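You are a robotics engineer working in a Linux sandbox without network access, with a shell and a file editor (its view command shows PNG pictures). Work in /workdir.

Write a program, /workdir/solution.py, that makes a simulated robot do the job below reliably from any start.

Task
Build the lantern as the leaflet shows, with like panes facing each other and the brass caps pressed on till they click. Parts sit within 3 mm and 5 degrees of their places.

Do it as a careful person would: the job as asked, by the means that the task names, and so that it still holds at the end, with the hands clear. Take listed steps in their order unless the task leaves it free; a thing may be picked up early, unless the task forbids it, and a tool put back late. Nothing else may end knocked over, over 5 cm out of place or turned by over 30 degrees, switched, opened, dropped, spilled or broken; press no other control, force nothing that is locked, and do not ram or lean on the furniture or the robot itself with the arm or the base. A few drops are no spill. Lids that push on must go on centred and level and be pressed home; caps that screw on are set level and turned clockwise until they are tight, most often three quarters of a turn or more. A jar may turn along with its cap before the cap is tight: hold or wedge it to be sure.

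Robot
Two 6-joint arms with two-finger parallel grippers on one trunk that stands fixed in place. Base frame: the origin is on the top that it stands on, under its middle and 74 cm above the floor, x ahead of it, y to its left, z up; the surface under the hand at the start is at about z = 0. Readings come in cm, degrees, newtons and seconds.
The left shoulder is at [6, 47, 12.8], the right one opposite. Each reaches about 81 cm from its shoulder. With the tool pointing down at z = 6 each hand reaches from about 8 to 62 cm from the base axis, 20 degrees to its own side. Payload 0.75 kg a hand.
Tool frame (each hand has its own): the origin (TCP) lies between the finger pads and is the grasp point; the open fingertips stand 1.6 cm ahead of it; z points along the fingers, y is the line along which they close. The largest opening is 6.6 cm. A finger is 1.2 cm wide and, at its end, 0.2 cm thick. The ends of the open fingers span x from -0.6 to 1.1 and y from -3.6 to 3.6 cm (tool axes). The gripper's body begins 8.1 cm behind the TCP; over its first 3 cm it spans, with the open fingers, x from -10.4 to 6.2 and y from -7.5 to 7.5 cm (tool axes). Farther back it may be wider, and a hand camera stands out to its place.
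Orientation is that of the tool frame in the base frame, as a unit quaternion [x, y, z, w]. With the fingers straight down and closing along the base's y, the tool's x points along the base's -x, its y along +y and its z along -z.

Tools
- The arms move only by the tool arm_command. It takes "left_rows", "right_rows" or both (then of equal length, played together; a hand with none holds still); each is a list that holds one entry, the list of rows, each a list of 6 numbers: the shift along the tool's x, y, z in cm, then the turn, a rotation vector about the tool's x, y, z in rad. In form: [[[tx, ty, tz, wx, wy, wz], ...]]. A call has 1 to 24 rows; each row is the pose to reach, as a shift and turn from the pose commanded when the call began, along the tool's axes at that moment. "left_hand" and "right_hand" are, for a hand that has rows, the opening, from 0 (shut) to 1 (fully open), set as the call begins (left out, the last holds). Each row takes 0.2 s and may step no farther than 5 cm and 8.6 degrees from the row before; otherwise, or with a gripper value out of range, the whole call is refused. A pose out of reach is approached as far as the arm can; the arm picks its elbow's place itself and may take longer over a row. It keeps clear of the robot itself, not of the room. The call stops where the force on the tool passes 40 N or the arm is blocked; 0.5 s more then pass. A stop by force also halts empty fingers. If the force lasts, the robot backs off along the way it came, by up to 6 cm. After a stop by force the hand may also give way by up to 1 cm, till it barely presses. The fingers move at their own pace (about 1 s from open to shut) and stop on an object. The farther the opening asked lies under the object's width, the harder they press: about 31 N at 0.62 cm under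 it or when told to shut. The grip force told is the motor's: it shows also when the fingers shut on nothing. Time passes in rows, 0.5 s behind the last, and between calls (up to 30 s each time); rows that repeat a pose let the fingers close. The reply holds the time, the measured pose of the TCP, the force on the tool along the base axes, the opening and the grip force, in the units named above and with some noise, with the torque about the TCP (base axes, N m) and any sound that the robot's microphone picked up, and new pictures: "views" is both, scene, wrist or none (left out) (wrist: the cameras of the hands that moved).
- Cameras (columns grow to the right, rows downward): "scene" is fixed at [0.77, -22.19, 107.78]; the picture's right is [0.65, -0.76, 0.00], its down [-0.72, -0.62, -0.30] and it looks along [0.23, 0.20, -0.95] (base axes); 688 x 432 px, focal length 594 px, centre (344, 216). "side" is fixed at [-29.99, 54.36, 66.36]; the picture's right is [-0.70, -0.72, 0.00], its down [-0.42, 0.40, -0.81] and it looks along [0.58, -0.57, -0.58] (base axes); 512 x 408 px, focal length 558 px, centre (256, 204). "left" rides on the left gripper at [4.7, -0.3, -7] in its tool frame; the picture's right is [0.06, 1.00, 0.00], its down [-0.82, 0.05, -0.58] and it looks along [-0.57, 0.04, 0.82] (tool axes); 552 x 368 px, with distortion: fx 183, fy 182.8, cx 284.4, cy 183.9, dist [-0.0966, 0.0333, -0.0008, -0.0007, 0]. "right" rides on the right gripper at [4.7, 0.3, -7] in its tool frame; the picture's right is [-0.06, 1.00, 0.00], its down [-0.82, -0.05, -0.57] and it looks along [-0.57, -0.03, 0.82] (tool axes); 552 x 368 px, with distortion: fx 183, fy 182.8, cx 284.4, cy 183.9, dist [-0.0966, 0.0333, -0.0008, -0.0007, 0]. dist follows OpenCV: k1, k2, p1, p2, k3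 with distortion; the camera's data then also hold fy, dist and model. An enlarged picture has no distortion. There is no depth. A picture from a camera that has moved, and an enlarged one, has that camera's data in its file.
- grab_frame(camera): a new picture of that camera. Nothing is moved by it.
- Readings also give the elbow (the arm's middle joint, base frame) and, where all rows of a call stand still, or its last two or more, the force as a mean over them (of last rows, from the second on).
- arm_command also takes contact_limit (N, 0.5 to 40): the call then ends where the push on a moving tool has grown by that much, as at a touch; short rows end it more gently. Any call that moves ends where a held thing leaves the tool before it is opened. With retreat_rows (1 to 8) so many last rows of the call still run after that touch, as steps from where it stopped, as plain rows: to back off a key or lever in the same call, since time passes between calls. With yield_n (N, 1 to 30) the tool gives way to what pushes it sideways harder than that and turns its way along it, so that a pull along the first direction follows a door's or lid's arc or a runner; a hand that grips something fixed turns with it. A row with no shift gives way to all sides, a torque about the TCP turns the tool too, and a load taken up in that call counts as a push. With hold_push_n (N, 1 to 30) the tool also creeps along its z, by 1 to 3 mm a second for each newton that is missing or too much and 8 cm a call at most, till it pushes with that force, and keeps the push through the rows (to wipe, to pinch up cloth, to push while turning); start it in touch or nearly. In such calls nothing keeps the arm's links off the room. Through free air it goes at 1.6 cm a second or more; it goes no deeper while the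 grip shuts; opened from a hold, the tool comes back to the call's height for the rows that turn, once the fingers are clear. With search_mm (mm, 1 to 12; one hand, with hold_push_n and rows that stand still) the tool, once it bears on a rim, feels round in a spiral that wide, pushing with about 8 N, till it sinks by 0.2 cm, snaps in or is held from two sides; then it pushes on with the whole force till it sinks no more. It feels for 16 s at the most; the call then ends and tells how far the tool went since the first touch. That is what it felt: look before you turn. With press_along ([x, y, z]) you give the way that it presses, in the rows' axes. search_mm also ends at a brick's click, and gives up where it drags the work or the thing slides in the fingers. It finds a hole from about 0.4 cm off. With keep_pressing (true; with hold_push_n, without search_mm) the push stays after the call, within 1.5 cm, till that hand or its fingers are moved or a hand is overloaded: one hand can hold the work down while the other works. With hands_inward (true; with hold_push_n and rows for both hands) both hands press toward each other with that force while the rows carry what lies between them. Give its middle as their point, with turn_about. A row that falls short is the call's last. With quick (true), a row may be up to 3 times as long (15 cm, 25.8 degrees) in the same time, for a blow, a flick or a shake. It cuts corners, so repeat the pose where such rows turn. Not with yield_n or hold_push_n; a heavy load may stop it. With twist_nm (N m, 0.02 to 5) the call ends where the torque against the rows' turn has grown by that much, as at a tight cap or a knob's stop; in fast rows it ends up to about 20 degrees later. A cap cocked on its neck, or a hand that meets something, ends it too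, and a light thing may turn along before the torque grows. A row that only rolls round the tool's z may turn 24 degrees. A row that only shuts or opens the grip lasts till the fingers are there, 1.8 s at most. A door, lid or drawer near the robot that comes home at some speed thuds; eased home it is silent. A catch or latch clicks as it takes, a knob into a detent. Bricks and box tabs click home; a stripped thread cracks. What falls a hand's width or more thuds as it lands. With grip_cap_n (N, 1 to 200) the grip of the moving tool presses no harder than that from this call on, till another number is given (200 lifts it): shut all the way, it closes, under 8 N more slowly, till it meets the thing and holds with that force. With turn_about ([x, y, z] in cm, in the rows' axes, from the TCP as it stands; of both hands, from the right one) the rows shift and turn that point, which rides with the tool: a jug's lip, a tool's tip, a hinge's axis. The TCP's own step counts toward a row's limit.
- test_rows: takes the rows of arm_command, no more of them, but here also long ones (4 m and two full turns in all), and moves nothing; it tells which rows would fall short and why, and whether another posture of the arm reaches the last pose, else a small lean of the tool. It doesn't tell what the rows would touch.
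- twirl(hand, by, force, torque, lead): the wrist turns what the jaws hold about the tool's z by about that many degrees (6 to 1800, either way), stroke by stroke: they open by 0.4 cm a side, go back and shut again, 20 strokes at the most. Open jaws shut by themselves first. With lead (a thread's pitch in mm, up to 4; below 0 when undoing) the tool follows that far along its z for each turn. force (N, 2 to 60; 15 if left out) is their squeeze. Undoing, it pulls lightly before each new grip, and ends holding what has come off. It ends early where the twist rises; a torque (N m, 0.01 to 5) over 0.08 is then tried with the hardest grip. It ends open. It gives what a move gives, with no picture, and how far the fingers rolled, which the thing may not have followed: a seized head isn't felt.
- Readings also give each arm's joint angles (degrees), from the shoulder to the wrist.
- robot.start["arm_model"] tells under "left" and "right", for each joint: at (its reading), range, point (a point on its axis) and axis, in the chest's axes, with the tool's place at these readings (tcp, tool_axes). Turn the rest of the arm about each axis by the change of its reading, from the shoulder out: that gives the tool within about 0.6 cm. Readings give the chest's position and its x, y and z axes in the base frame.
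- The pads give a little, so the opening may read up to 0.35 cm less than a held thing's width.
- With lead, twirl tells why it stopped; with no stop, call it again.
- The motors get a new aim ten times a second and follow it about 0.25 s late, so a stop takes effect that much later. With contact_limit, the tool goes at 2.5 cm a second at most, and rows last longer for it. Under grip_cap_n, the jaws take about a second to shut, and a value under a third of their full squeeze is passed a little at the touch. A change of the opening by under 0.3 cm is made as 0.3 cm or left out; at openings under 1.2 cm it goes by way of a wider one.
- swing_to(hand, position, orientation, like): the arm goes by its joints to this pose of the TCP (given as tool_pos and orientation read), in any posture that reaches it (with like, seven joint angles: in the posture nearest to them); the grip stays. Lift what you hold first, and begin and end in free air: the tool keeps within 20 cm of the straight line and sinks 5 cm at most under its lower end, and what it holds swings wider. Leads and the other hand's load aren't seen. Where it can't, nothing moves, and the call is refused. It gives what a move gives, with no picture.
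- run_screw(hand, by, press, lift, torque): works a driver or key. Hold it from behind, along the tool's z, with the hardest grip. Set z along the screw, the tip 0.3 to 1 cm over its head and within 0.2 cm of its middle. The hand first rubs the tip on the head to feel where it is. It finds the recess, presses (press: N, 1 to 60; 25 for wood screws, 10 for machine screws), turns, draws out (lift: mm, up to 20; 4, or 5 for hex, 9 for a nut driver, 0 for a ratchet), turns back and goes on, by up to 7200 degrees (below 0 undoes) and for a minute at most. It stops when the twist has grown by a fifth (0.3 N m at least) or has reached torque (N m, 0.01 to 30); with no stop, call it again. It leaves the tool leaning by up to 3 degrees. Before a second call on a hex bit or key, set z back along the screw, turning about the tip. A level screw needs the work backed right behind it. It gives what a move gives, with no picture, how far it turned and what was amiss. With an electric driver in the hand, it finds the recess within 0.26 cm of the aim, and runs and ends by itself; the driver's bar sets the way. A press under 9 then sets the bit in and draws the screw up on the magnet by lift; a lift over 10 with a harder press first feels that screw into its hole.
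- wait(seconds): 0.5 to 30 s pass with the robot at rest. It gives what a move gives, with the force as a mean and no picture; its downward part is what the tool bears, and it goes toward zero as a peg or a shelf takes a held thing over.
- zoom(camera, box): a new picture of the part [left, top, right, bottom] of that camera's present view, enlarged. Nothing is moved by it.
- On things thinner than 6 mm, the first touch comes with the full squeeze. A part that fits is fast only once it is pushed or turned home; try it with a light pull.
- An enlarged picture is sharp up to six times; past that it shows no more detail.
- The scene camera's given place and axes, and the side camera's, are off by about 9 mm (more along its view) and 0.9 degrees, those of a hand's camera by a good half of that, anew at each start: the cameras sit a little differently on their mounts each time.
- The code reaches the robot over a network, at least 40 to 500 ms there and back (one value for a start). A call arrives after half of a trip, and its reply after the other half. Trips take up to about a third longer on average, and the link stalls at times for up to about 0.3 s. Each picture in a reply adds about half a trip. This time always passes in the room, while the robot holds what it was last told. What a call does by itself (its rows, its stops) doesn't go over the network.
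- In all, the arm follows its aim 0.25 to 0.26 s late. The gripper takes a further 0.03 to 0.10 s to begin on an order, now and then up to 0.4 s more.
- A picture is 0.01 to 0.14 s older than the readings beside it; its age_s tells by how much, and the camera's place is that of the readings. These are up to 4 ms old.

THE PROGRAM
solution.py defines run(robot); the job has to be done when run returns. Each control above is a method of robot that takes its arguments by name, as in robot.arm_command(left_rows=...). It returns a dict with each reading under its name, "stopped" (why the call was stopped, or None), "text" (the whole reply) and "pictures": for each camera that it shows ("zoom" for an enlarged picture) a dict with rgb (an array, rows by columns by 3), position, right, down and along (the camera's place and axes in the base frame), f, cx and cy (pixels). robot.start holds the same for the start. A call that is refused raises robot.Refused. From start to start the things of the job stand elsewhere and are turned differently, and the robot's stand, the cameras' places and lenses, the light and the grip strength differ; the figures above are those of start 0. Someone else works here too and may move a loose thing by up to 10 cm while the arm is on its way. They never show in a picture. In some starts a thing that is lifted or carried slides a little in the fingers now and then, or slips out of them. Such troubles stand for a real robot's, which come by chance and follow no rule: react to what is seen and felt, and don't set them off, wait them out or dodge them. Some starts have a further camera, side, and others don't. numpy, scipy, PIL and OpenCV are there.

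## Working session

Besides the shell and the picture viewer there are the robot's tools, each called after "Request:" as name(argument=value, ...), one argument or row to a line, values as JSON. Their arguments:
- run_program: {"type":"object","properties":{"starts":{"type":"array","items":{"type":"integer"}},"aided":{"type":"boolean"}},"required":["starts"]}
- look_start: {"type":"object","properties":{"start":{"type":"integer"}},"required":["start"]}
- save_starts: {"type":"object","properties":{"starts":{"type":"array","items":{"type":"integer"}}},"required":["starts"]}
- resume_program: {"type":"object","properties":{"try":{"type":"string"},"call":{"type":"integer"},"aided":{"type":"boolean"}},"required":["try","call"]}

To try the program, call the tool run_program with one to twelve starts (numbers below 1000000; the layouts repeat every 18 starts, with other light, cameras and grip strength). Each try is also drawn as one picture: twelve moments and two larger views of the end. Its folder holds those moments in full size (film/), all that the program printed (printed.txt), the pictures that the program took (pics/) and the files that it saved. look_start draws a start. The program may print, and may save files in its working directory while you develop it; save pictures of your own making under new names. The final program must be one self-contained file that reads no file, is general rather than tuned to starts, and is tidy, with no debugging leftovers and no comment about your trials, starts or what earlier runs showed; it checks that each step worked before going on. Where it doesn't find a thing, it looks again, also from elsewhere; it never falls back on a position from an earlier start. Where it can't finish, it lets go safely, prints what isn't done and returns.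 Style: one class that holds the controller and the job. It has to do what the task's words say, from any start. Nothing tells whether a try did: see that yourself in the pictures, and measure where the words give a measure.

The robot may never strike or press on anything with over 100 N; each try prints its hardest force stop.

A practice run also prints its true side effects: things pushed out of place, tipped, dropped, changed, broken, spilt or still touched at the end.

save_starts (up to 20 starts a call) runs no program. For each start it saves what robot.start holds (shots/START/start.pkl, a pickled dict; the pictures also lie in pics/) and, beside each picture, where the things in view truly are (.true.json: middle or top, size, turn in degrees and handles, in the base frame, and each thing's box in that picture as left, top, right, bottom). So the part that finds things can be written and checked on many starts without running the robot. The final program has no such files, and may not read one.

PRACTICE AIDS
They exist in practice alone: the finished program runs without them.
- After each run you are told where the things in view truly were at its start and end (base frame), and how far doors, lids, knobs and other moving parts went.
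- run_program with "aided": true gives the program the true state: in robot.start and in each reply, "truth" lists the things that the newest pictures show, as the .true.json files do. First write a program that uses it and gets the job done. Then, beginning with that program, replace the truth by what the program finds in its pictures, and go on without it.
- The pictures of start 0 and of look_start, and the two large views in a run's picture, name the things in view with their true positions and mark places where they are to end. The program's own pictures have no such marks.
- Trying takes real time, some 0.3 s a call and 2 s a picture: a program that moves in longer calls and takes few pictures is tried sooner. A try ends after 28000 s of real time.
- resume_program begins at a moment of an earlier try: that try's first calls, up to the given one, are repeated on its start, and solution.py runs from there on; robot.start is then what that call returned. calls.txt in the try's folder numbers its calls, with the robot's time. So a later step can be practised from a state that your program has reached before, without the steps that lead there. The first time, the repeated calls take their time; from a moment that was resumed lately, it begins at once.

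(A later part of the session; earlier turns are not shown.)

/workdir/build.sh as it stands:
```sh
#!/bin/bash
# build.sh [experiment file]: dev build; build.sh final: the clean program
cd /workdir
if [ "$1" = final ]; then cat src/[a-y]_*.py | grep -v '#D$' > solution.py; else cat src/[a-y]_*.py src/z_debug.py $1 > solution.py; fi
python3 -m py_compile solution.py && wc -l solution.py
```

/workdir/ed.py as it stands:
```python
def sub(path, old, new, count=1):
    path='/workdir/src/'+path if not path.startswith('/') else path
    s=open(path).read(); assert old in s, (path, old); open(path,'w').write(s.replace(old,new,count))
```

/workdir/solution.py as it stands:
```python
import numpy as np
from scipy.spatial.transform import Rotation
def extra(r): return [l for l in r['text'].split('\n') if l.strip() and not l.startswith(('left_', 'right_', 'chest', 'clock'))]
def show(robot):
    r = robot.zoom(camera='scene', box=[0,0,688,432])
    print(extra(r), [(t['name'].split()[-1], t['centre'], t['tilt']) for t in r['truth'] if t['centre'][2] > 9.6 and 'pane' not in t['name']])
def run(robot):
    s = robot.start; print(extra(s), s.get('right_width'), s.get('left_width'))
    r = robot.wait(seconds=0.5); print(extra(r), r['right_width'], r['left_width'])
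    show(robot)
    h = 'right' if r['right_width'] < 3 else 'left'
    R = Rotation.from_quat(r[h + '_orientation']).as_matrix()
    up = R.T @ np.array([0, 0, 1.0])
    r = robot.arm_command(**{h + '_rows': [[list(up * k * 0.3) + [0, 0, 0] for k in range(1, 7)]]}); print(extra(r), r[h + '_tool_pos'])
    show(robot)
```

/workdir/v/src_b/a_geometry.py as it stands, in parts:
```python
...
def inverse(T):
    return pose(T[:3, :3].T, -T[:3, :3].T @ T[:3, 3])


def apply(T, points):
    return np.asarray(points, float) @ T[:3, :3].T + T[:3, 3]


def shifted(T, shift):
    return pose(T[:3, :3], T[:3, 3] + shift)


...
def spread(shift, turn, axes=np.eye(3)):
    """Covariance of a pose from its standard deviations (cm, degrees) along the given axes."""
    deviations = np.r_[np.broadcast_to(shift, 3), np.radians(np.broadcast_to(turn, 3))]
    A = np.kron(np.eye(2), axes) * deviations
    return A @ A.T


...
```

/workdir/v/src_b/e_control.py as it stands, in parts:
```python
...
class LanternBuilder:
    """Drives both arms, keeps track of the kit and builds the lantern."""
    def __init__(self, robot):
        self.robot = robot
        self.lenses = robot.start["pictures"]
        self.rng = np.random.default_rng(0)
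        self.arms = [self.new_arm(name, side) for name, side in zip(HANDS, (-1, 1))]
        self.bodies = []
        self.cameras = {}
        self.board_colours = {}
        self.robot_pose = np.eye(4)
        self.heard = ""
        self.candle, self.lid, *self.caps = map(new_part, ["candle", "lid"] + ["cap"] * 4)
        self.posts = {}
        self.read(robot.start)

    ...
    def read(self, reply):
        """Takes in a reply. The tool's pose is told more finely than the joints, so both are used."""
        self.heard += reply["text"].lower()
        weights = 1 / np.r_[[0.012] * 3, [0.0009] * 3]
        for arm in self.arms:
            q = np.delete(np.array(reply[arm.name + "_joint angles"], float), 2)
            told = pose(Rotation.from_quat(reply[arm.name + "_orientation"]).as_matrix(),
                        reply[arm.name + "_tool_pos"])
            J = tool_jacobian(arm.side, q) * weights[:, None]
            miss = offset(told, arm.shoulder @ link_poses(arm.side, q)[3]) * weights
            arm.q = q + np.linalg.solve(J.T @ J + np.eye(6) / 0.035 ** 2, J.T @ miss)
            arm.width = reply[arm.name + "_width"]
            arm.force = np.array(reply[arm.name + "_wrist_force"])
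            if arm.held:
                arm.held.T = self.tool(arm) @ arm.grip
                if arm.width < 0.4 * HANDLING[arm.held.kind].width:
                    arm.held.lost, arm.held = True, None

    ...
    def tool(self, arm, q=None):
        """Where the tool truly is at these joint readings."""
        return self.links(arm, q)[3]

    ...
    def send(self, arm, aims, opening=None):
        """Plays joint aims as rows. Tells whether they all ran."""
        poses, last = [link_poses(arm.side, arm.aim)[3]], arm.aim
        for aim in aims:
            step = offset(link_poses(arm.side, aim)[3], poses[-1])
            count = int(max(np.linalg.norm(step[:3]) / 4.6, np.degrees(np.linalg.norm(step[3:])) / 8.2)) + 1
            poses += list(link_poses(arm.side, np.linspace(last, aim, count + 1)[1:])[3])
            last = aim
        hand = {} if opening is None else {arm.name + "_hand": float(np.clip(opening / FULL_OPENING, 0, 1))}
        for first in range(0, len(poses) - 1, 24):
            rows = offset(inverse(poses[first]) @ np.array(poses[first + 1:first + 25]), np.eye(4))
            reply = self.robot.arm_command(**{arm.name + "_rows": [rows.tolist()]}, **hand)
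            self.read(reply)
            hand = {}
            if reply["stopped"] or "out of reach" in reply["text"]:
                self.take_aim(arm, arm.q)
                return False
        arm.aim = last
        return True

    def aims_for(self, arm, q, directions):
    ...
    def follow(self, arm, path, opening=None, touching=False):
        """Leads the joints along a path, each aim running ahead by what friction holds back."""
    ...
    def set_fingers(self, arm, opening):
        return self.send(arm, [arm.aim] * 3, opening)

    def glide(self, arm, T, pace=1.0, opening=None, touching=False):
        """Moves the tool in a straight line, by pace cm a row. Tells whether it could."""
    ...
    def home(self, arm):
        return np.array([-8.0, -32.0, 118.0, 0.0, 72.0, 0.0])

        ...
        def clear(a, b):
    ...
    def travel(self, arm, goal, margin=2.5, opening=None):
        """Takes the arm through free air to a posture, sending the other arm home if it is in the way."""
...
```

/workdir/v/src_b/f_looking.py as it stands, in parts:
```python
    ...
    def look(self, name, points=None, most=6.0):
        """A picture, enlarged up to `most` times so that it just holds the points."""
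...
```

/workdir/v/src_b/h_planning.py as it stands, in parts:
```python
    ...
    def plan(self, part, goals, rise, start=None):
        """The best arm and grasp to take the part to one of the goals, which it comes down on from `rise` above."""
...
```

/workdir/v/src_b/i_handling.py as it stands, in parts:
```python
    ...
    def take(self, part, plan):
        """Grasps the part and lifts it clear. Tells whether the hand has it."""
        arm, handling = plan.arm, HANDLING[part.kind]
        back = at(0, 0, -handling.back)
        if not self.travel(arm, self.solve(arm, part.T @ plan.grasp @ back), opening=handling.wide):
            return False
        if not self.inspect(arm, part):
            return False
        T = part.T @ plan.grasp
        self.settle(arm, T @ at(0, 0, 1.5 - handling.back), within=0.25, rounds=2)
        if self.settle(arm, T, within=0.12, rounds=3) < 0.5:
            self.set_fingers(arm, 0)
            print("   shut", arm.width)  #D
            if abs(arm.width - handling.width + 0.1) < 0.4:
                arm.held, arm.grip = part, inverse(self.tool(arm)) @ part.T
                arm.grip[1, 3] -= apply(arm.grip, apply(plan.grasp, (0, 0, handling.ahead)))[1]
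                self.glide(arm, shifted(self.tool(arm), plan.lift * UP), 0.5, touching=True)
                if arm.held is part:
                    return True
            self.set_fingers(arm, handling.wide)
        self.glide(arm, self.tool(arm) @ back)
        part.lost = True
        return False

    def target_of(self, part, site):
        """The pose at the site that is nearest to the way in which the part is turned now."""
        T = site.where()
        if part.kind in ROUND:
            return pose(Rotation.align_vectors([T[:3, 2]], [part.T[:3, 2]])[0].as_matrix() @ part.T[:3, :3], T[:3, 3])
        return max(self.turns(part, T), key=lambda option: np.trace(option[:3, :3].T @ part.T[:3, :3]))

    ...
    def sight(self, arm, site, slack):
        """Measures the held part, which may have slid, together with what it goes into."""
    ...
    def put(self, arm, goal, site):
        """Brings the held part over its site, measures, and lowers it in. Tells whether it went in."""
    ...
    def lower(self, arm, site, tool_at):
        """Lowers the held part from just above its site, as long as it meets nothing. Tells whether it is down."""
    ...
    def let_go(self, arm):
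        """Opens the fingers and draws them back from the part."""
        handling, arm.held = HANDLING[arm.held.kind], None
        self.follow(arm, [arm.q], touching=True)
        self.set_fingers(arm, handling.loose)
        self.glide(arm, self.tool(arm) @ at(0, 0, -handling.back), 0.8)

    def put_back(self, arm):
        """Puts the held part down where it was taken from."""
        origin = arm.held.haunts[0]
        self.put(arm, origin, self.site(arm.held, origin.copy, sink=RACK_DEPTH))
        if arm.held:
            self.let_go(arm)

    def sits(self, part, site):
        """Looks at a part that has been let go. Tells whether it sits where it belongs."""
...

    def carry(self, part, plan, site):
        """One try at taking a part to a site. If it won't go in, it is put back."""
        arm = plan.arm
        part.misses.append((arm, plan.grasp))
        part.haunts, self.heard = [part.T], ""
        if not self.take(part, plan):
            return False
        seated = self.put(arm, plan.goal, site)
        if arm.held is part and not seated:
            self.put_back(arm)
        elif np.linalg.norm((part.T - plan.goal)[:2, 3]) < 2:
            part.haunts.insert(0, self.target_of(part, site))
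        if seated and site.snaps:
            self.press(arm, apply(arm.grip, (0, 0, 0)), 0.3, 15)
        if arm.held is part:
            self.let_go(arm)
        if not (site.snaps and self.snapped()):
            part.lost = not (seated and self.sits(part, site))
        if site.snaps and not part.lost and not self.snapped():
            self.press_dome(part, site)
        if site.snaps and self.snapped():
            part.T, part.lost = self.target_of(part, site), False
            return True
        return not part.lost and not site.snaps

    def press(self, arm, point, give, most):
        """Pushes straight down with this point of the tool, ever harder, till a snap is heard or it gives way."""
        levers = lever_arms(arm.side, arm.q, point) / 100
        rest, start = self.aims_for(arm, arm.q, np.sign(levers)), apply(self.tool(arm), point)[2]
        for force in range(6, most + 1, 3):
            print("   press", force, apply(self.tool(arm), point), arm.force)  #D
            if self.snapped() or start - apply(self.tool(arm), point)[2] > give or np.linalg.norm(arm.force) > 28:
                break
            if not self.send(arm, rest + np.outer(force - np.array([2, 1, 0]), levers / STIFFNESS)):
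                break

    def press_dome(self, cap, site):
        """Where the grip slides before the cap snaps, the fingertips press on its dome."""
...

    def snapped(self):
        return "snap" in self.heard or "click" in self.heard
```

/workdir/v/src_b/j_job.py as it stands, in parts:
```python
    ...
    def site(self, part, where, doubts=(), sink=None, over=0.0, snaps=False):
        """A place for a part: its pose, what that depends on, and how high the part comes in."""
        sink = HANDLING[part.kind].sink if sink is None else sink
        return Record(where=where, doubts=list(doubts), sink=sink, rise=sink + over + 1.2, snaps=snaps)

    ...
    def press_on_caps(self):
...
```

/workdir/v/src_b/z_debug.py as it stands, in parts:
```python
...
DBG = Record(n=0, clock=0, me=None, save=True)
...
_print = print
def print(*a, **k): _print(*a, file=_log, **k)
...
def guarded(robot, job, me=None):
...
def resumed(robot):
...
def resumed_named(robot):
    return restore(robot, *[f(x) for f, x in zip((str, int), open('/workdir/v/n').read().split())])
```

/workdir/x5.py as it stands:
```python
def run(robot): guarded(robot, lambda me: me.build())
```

Request:
resume_program(
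  try="033_start207",
  call=453,
  aided=true,
)

```text
start 207: the program ran to its end; ended at 895 s after 4 calls; force stops 0; side effects: lantern cap1 is still touched; picture: runs/034_start207/film.png
truly, at the start (base frame, cm): battery candle middle [10.1, 3.4, 3.0], turned -50.0 degrees; grooved post middle [37.0, 33.0, 8.8], turned -90.0 degrees; grooved post middle [37.0, 26.5, 8.8], turned -90.0 degrees; grooved post middle [37.0, 20.0, 8.8], turned -90.0 degrees; grooved post middle [37.0, 13.5, 8.8], turned -90.0 degrees; orange resin pane middle [36.0, -19.5, 6.6], turned 0.0 degrees; teal resin pane middle [36.0, -25.7, 6.6], turned 0.0 degrees; orange resin pane middle [36.0, -31.9, 6.6], turned 0.0 degrees; teal resin pane middle [36.0, -38.1, 6.6], turned 0.0 degrees; lantern top frame middle [23.0, 25.0, 3.0], turned -90.0 degrees; lantern lid middle [24.5, -37.9, 3.5], turned -144.0 degrees; brass cap middle [22.0, -22.6, 2.4], turned 14.0 degrees; brass cap middle [12.2, -17.5, 1.0], turned -13.0 degrees; brass cap middle [18.0, -0.9, 2.4], turned 6.0 degrees; brass cap middle [36.2, -44.8, 1.0], turned 125.0 degrees; lantern base middle [28.5, -3.0, 2.9], turned -90.0 degrees
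truly, at the end (base frame, cm): battery candle middle [28.5, -2.9, 5.5], turned 24.0 degrees; grooved post middle [23.5, 2.0, 9.8], turned -90.0 degrees; grooved post middle [33.5, 2.0, 9.8], turned 180.0 degrees; grooved post middle [33.5, -8.0, 9.8], turned 90.0 degrees; grooved post middle [23.5, -8.0, 10.6], turned 1.0 degrees; orange resin pane middle [28.5, 2.0, 9.4], turned 0.0 degrees; teal resin pane middle [33.5, -2.9, 9.4], turned 90.0 degrees; orange resin pane middle [28.6, -8.0, 9.4], turned 0.0 degrees; teal resin pane middle [23.5, -2.9, 9.4], turned 90.0 degrees; lantern top frame middle [28.5, -3.0, 16.1], turned -90.0 degrees; lantern lid middle [24.5, -37.9, 3.5], turned -144.0 degrees; brass cap middle [22.0, -22.6, 2.4], turned 14.0 degrees; brass cap middle [23.5, -8.1, 17.9], turned 150.0 degrees; brass cap middle [18.0, -0.9, 2.4], turned 5.0 degrees; brass cap middle [36.2, -44.8, 1.0], turned 125.0 degrees; lantern base middle [28.5, -3.0, 2.9], turned -90.0 degrees
['2.67 times; it has an f, cx and cy of its own'] 1.69 6.58
[] 1.69 6.58
['1.00 times; it has an f, cx and cy of its own'] [('post', [23.5, 2.0, 9.8], 0), ('post', [33.5, 2.0, 9.8], 0), ('post', [33.5, -8.0, 9.8], 0), ('post', [23.5, -7.9, 9.8], 0), ('frame', [28.6, -3.0, 15.4], 0), ('cap', [23.5, -7.9, 17.1], 0)]
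["right joints allow a turn about the tool's z of: [90.0, -260.0]"] [24.03, -8.16, 18.65]
['1.00 times; it has an f, cx and cy of its own'] [('post', [23.5, 2.0, 9.8], 0), ('post', [33.5, 2.0, 9.8], 0), ('post', [33.5, -8.0, 9.8], 0), ('post', [23.5, -8.0, 10.6], 0), ('frame', [28.5, -3.0, 16.1], 1), ('cap', [23.5, -8.1, 17.9], 0)]
```

```bash
cd /workdir && python3 - <<'EOF'
from ed import sub
sub('e_control.py', '''        self.heard = ""\n''', '''        self.snapped = False\n''')
sub('e_control.py', '''        self.heard += reply["text"].lower()\n''', '''        self.snapped |= any(sound in reply["text"].lower() for sound in ("snap", "click"))\n''')
s = open('src/i_handling.py').read()
i = s.index('    def carry(self')
j = s.index('    def press(self')
s = s[:i] + '''    def carry(self, part, plan, site):
        """One try at taking a part to a site. If it won't go in, it is put back."""
        arm = plan.arm
        part.misses.append((arm, plan.grasp))
        part.haunts, self.snapped = [part.T], False
        if not self.take(part, plan):
            return False
        seated = self.is_fast(arm) or self.lift(arm, part, plan.lift) and self.put(arm, plan.goal, site)
        if arm.held is part and not seated:
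            self.put_back(arm)
        elif np.linalg.norm((part.T - plan.goal)[:2, 3]) < 2:
            part.haunts.insert(0, self.target_of(part, site))
        if arm.held is part:
            self.let_go(arm)
        if not (site.snaps and self.snapped):
            part.lost = not (seated and self.sits(part, site))
        if site.snaps and not self.snapped and not part.lost:
            self.press_dome(part, site)
        if site.snaps and self.snapped:
            part.T, part.lost = self.target_of(part, site), False
        return self.snapped if site.snaps else not part.lost

    # ------------------------------------------------------------ snapping caps on

''' + s[j:]
s = s.replace('''
    def snapped(self):
        return "snap" in self.heard or "click" in self.heard
''', '''
    def is_fast(self, arm):
        """A snap may go unheard, so a cap on the frame is first tried with a light pull, which the frame would follow."""
        cap, frame, start = arm.held, self.frame.T, self.tool(arm)
        if cap.kind != "cap" or cap.T[2, 3] < BASE_HEIGHT + POST_HEIGHT:
            return False
        if not self.snapped:
            self.glide(arm, shifted(start, 0.9 * UP), 0.25, touching=True)
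        if not self.snapped and arm.held is cap:
            self.frame.T = shifted(frame, 0.4 * UP)
            self.sight(arm, self.site(cap, cap.T.copy, [(self.frame, spread((0.06, 0.06, 0.4), (1.5, 1.5, 0.5)))]), 0.3)
            print("   pull", (self.tool(arm) - start)[2, 3], (inverse(self.frame.T) @ cap.T)[2, 3] - FRAME_HEIGHT, (self.frame.T - frame)[2, 3], self.frame.match)  #D
            self.snapped = (inverse(self.frame.T) @ cap.T)[2, 3] < FRAME_HEIGHT + 0.55
            self.frame.T = frame
        if self.snapped:
            self.glide(arm, shifted(start, -0.2 * UP), 0.25, touching=True)
        return self.snapped
''')
s = s.replace('self.snapped()', 'self.snapped')
open('src/i_handling.py', 'w').write(s)
sub('i_handling.py', '''                self.glide(arm, shifted(self.tool(arm), plan.lift * UP), 0.5, touching=True)
                if arm.held is part:
                    return True
''', '''                return True
''')
sub('i_handling.py', '''        """Grasps the part and lifts it clear. Tells whether the hand has it."""''', '''        """Grasps the part. Tells whether the hand has it."""''')
sub('i_handling.py', '''    def target_of(self''', '''    def lift(self, arm, part, height):
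        """Lifts the held part clear. If it slips out, the hand draws back."""
        if arm.held is part:
            self.glide(arm, shifted(self.tool(arm), height * UP), 0.5, touching=True)
        if arm.held is not part:
            self.set_fingers(arm, HANDLING[part.kind].wide)
            self.glide(arm, self.tool(arm) @ at(0, 0, -HANDLING[part.kind].back))
        return arm.held is part

    def target_of(self''')
sub('i_handling.py', '''        if arm.held is part:
            self.sight(arm, site, 0.2)
        print("   down"''', '''        if arm.held is part and site.snaps:
            self.press(arm, apply(arm.grip, (0, 0, 0)), 0.3, 15)
            if self.snapped:
                return True
        if arm.held is part:
            self.sight(arm, site, 0.2)
        print("   down"''')
sub('i_handling.py', '''            if not self.send(arm, rest + np.outer(force - np.array([2, 1, 0]), levers / STIFFNESS)):
                break
''', '''            if not self.send(arm, rest + np.outer(force - np.array([2, 1, 0]), levers / STIFFNESS)):
                break
        self.follow(arm, [arm.q], touching=True)
''')
EOF
sed -n '/def lower/,/def let_go/p' src/i_handling.py; cat > x10.py <<'EOF'
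def job(me):
    me.snapped = False
    rd = LanternBuilder.read
    def deaf(self, reply):
        reply = dict(reply)
        if 'heard: snap' in reply['text']: print('  !! MUTED')
        reply['text'] = reply['text'].replace('snap', 'xx'); rd(self, reply)
    LanternBuilder.read = deaf
    me.press_on_caps()
    for a in me.arms: me.travel(a, me.home(a))
    me.look('scene'); _print([(t['centre'][2], t['tilt']) for t in DBG.truth or [] if 'cap' in t['name']])
    _print(' '.join(' '.join(l.split()[:2]) if 'pull' not in l else l for l in open('log.txt') if l.strip().startswith(('press', 'FIT', '!! MUT', '!! t', 'RESET', 'pull'))))
def run(robot): guarded(robot, job, resumed(robot) or resumed_named(robot))
EOF
./build.sh x10.py
```

```text
    def lower(self, arm, site, tool_at):
        """Lowers the held part from just above its site, as long as it meets nothing. Tells whether it is down."""
        part, depth = arm.held, min(site.sink + 0.15, 1.0)
        self.glide(arm, tool_at(site.sink - depth), 0.25, touching=True)
        print("   entered", offset(part.T, self.target_of(part, site))[:3] - site.sink * UP, arm.force)  #D
        if self.height_over(part, site) > site.sink - 0.5 * depth:
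            return False
        for height in np.arange(-0.2, site.sink - depth, 3.3)[::-1]:
            if arm.held is part and self.height_over(part, site) < height + 4.3:
                self.glide(arm, tool_at(height), 0.7, touching=True)
        if arm.held is part and site.snaps:
            self.press(arm, apply(arm.grip, (0, 0, 0)), 0.3, 15)
            if self.snapped:
                return True
        if arm.held is part:
            self.sight(arm, site, 0.2)
        print("   down", offset(part.T, self.target_of(part, site))[:3], arm.force)  #D
        return arm.held is part and self.height_over(part, site) < min(site.sink - 0.6 * depth, 1.0)

    def let_go(self, arm):
1997 solution.py
```

Request:
resume_program(
  try="018_start119",
  call=390,
  aided=true,
)

```text
start 119: the program ran to its end; ended at 1098 s after 236 calls; force stops 1, the hardest at 40 N; side effects: none; picture: runs/035_start119/film.png
truly, at the start (base frame, cm): battery candle middle [21.6, -2.1, 4.4], turned -149.0 degrees; grooved post middle [42.0, 33.0, 8.8], turned -90.0 degrees; grooved post middle [42.0, 26.5, 8.8], turned -90.0 degrees; grooved post middle [42.0, 20.0, 8.8], turned -90.0 degrees; grooved post middle [42.0, 13.5, 8.8], turned -90.0 degrees; orange resin pane middle [41.0, -19.5, 6.6], turned 0.0 degrees; teal resin pane middle [41.0, -25.7, 6.6], turned 0.0 degrees; orange resin pane middle [41.0, -31.9, 6.6], turned 0.0 degrees; teal resin pane middle [41.0, -38.1, 6.6], turned 0.0 degrees; lantern top frame middle [28.0, 25.0, 3.0], turned -90.0 degrees; lantern lid middle [13.6, -14.6, 2.1], turned 97.0 degrees; brass cap middle [45.7, -45.0, 1.0], turned -135.0 degrees; brass cap middle [33.8, -30.6, 2.4], turned 173.0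 degrees; brass cap middle [36.3, -13.1, 2.5], turned -127.0 degrees; brass cap middle [49.5, -32.0, 1.0], turned -111.0 degrees; lantern base middle [33.5, -3.0, 2.9], turned -90.0 degrees
truly, at the end (base frame, cm): battery candle middle [33.5, -2.9, 5.5], turned -116.0 degrees; grooved post middle [28.5, 2.1, 9.8], turned -90.0 degrees; grooved post middle [38.6, -7.9, 9.8], turned 90.0 degrees; grooved post middle [28.5, -7.9, 9.8], turned 0.0 degrees; grooved post middle [38.5, 2.1, 9.8], turned -179.0 degrees; orange resin pane middle [33.5, 2.1, 9.4], turned 0.0 degrees; teal resin pane middle [38.5, -3.0, 9.4], turned 90.0 degrees; orange resin pane middle [33.5, -7.9, 9.4], turned 0.0 degrees; teal resin pane middle [28.5, -3.0, 9.4], turned 90.0 degrees; lantern top frame middle [33.5, -2.9, 15.4], turned 90.0 degrees; lantern lid middle [13.6, -14.6, 2.1], turned 97.0 degrees; brass cap middle [28.5, -7.9, 17.1], turned -50.0 degrees; brass cap middle [38.6, -7.9, 17.1], turned 65.0 degrees; brass cap middle [38.5, 2.1, 17.1], turned 173.0 degrees; brass cap middle [28.5, 2.1, 17.1], turned -176.0 degrees; red t-shirt middle [61.8, 37.7, 3.1], its own corners (two of the hem, then the upper outer ends) [[69.5, 38.4, 0.1], [62.3, 37.4, 0.1], [56.7, 47.8, 0.1], [67.2, 30.2, 0.1]], the middle of its top edge [53.3, 40.1, 0.5], 20% lying open
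[(17.1, 0), (17.1, 0), (17.1, 0), (17.1, 0)]
FIT cap press 6 press 9 press 12 press 15 press 6 !! MUTED !! t=761 press 9 press 12 press 15 press 18 press 21 FIT cap    pull 0.8449288917181548 0.12246566281365334 0.7135654283862074 0.7234155
 FIT cap press 6 press 9 press 12 press 6 press 9 !! MUTED !! t=848 press 12 press 15 press 18 press 21 FIT cap    pull 0.4365887634783405 0.10820914578306651 0.2969943379147786 0.76126224
 FIT cap press 6 press 9 press 12 press 15 press 6 press 9 press 12 !! MUTED !! t=947 press 15 press 18 press 21 FIT cap    pull 0.33228941313590354 0.1164480288220866 0.1147559687919415 0.74998957
 FIT cap press 6 press 9 !! MUTED !! t=1031 press 12 press 15 press 6 press 9 press 12 press 15 press 18 press 21 !! t=1068 FIT cap    pull 0.2985775741889185 0.07878867272819301 0.22487478047945508 0.6534922

[] snaps 0 cpu 94
```

```bash
cd /workdir && ./build.sh x5.py && rm -rf v/src_b && cp -r src v/src_b; df -h /workdir | tail -1
```

```text
1985 solution.py
/dev/vda        252G  7.1G   75G   9% /
```

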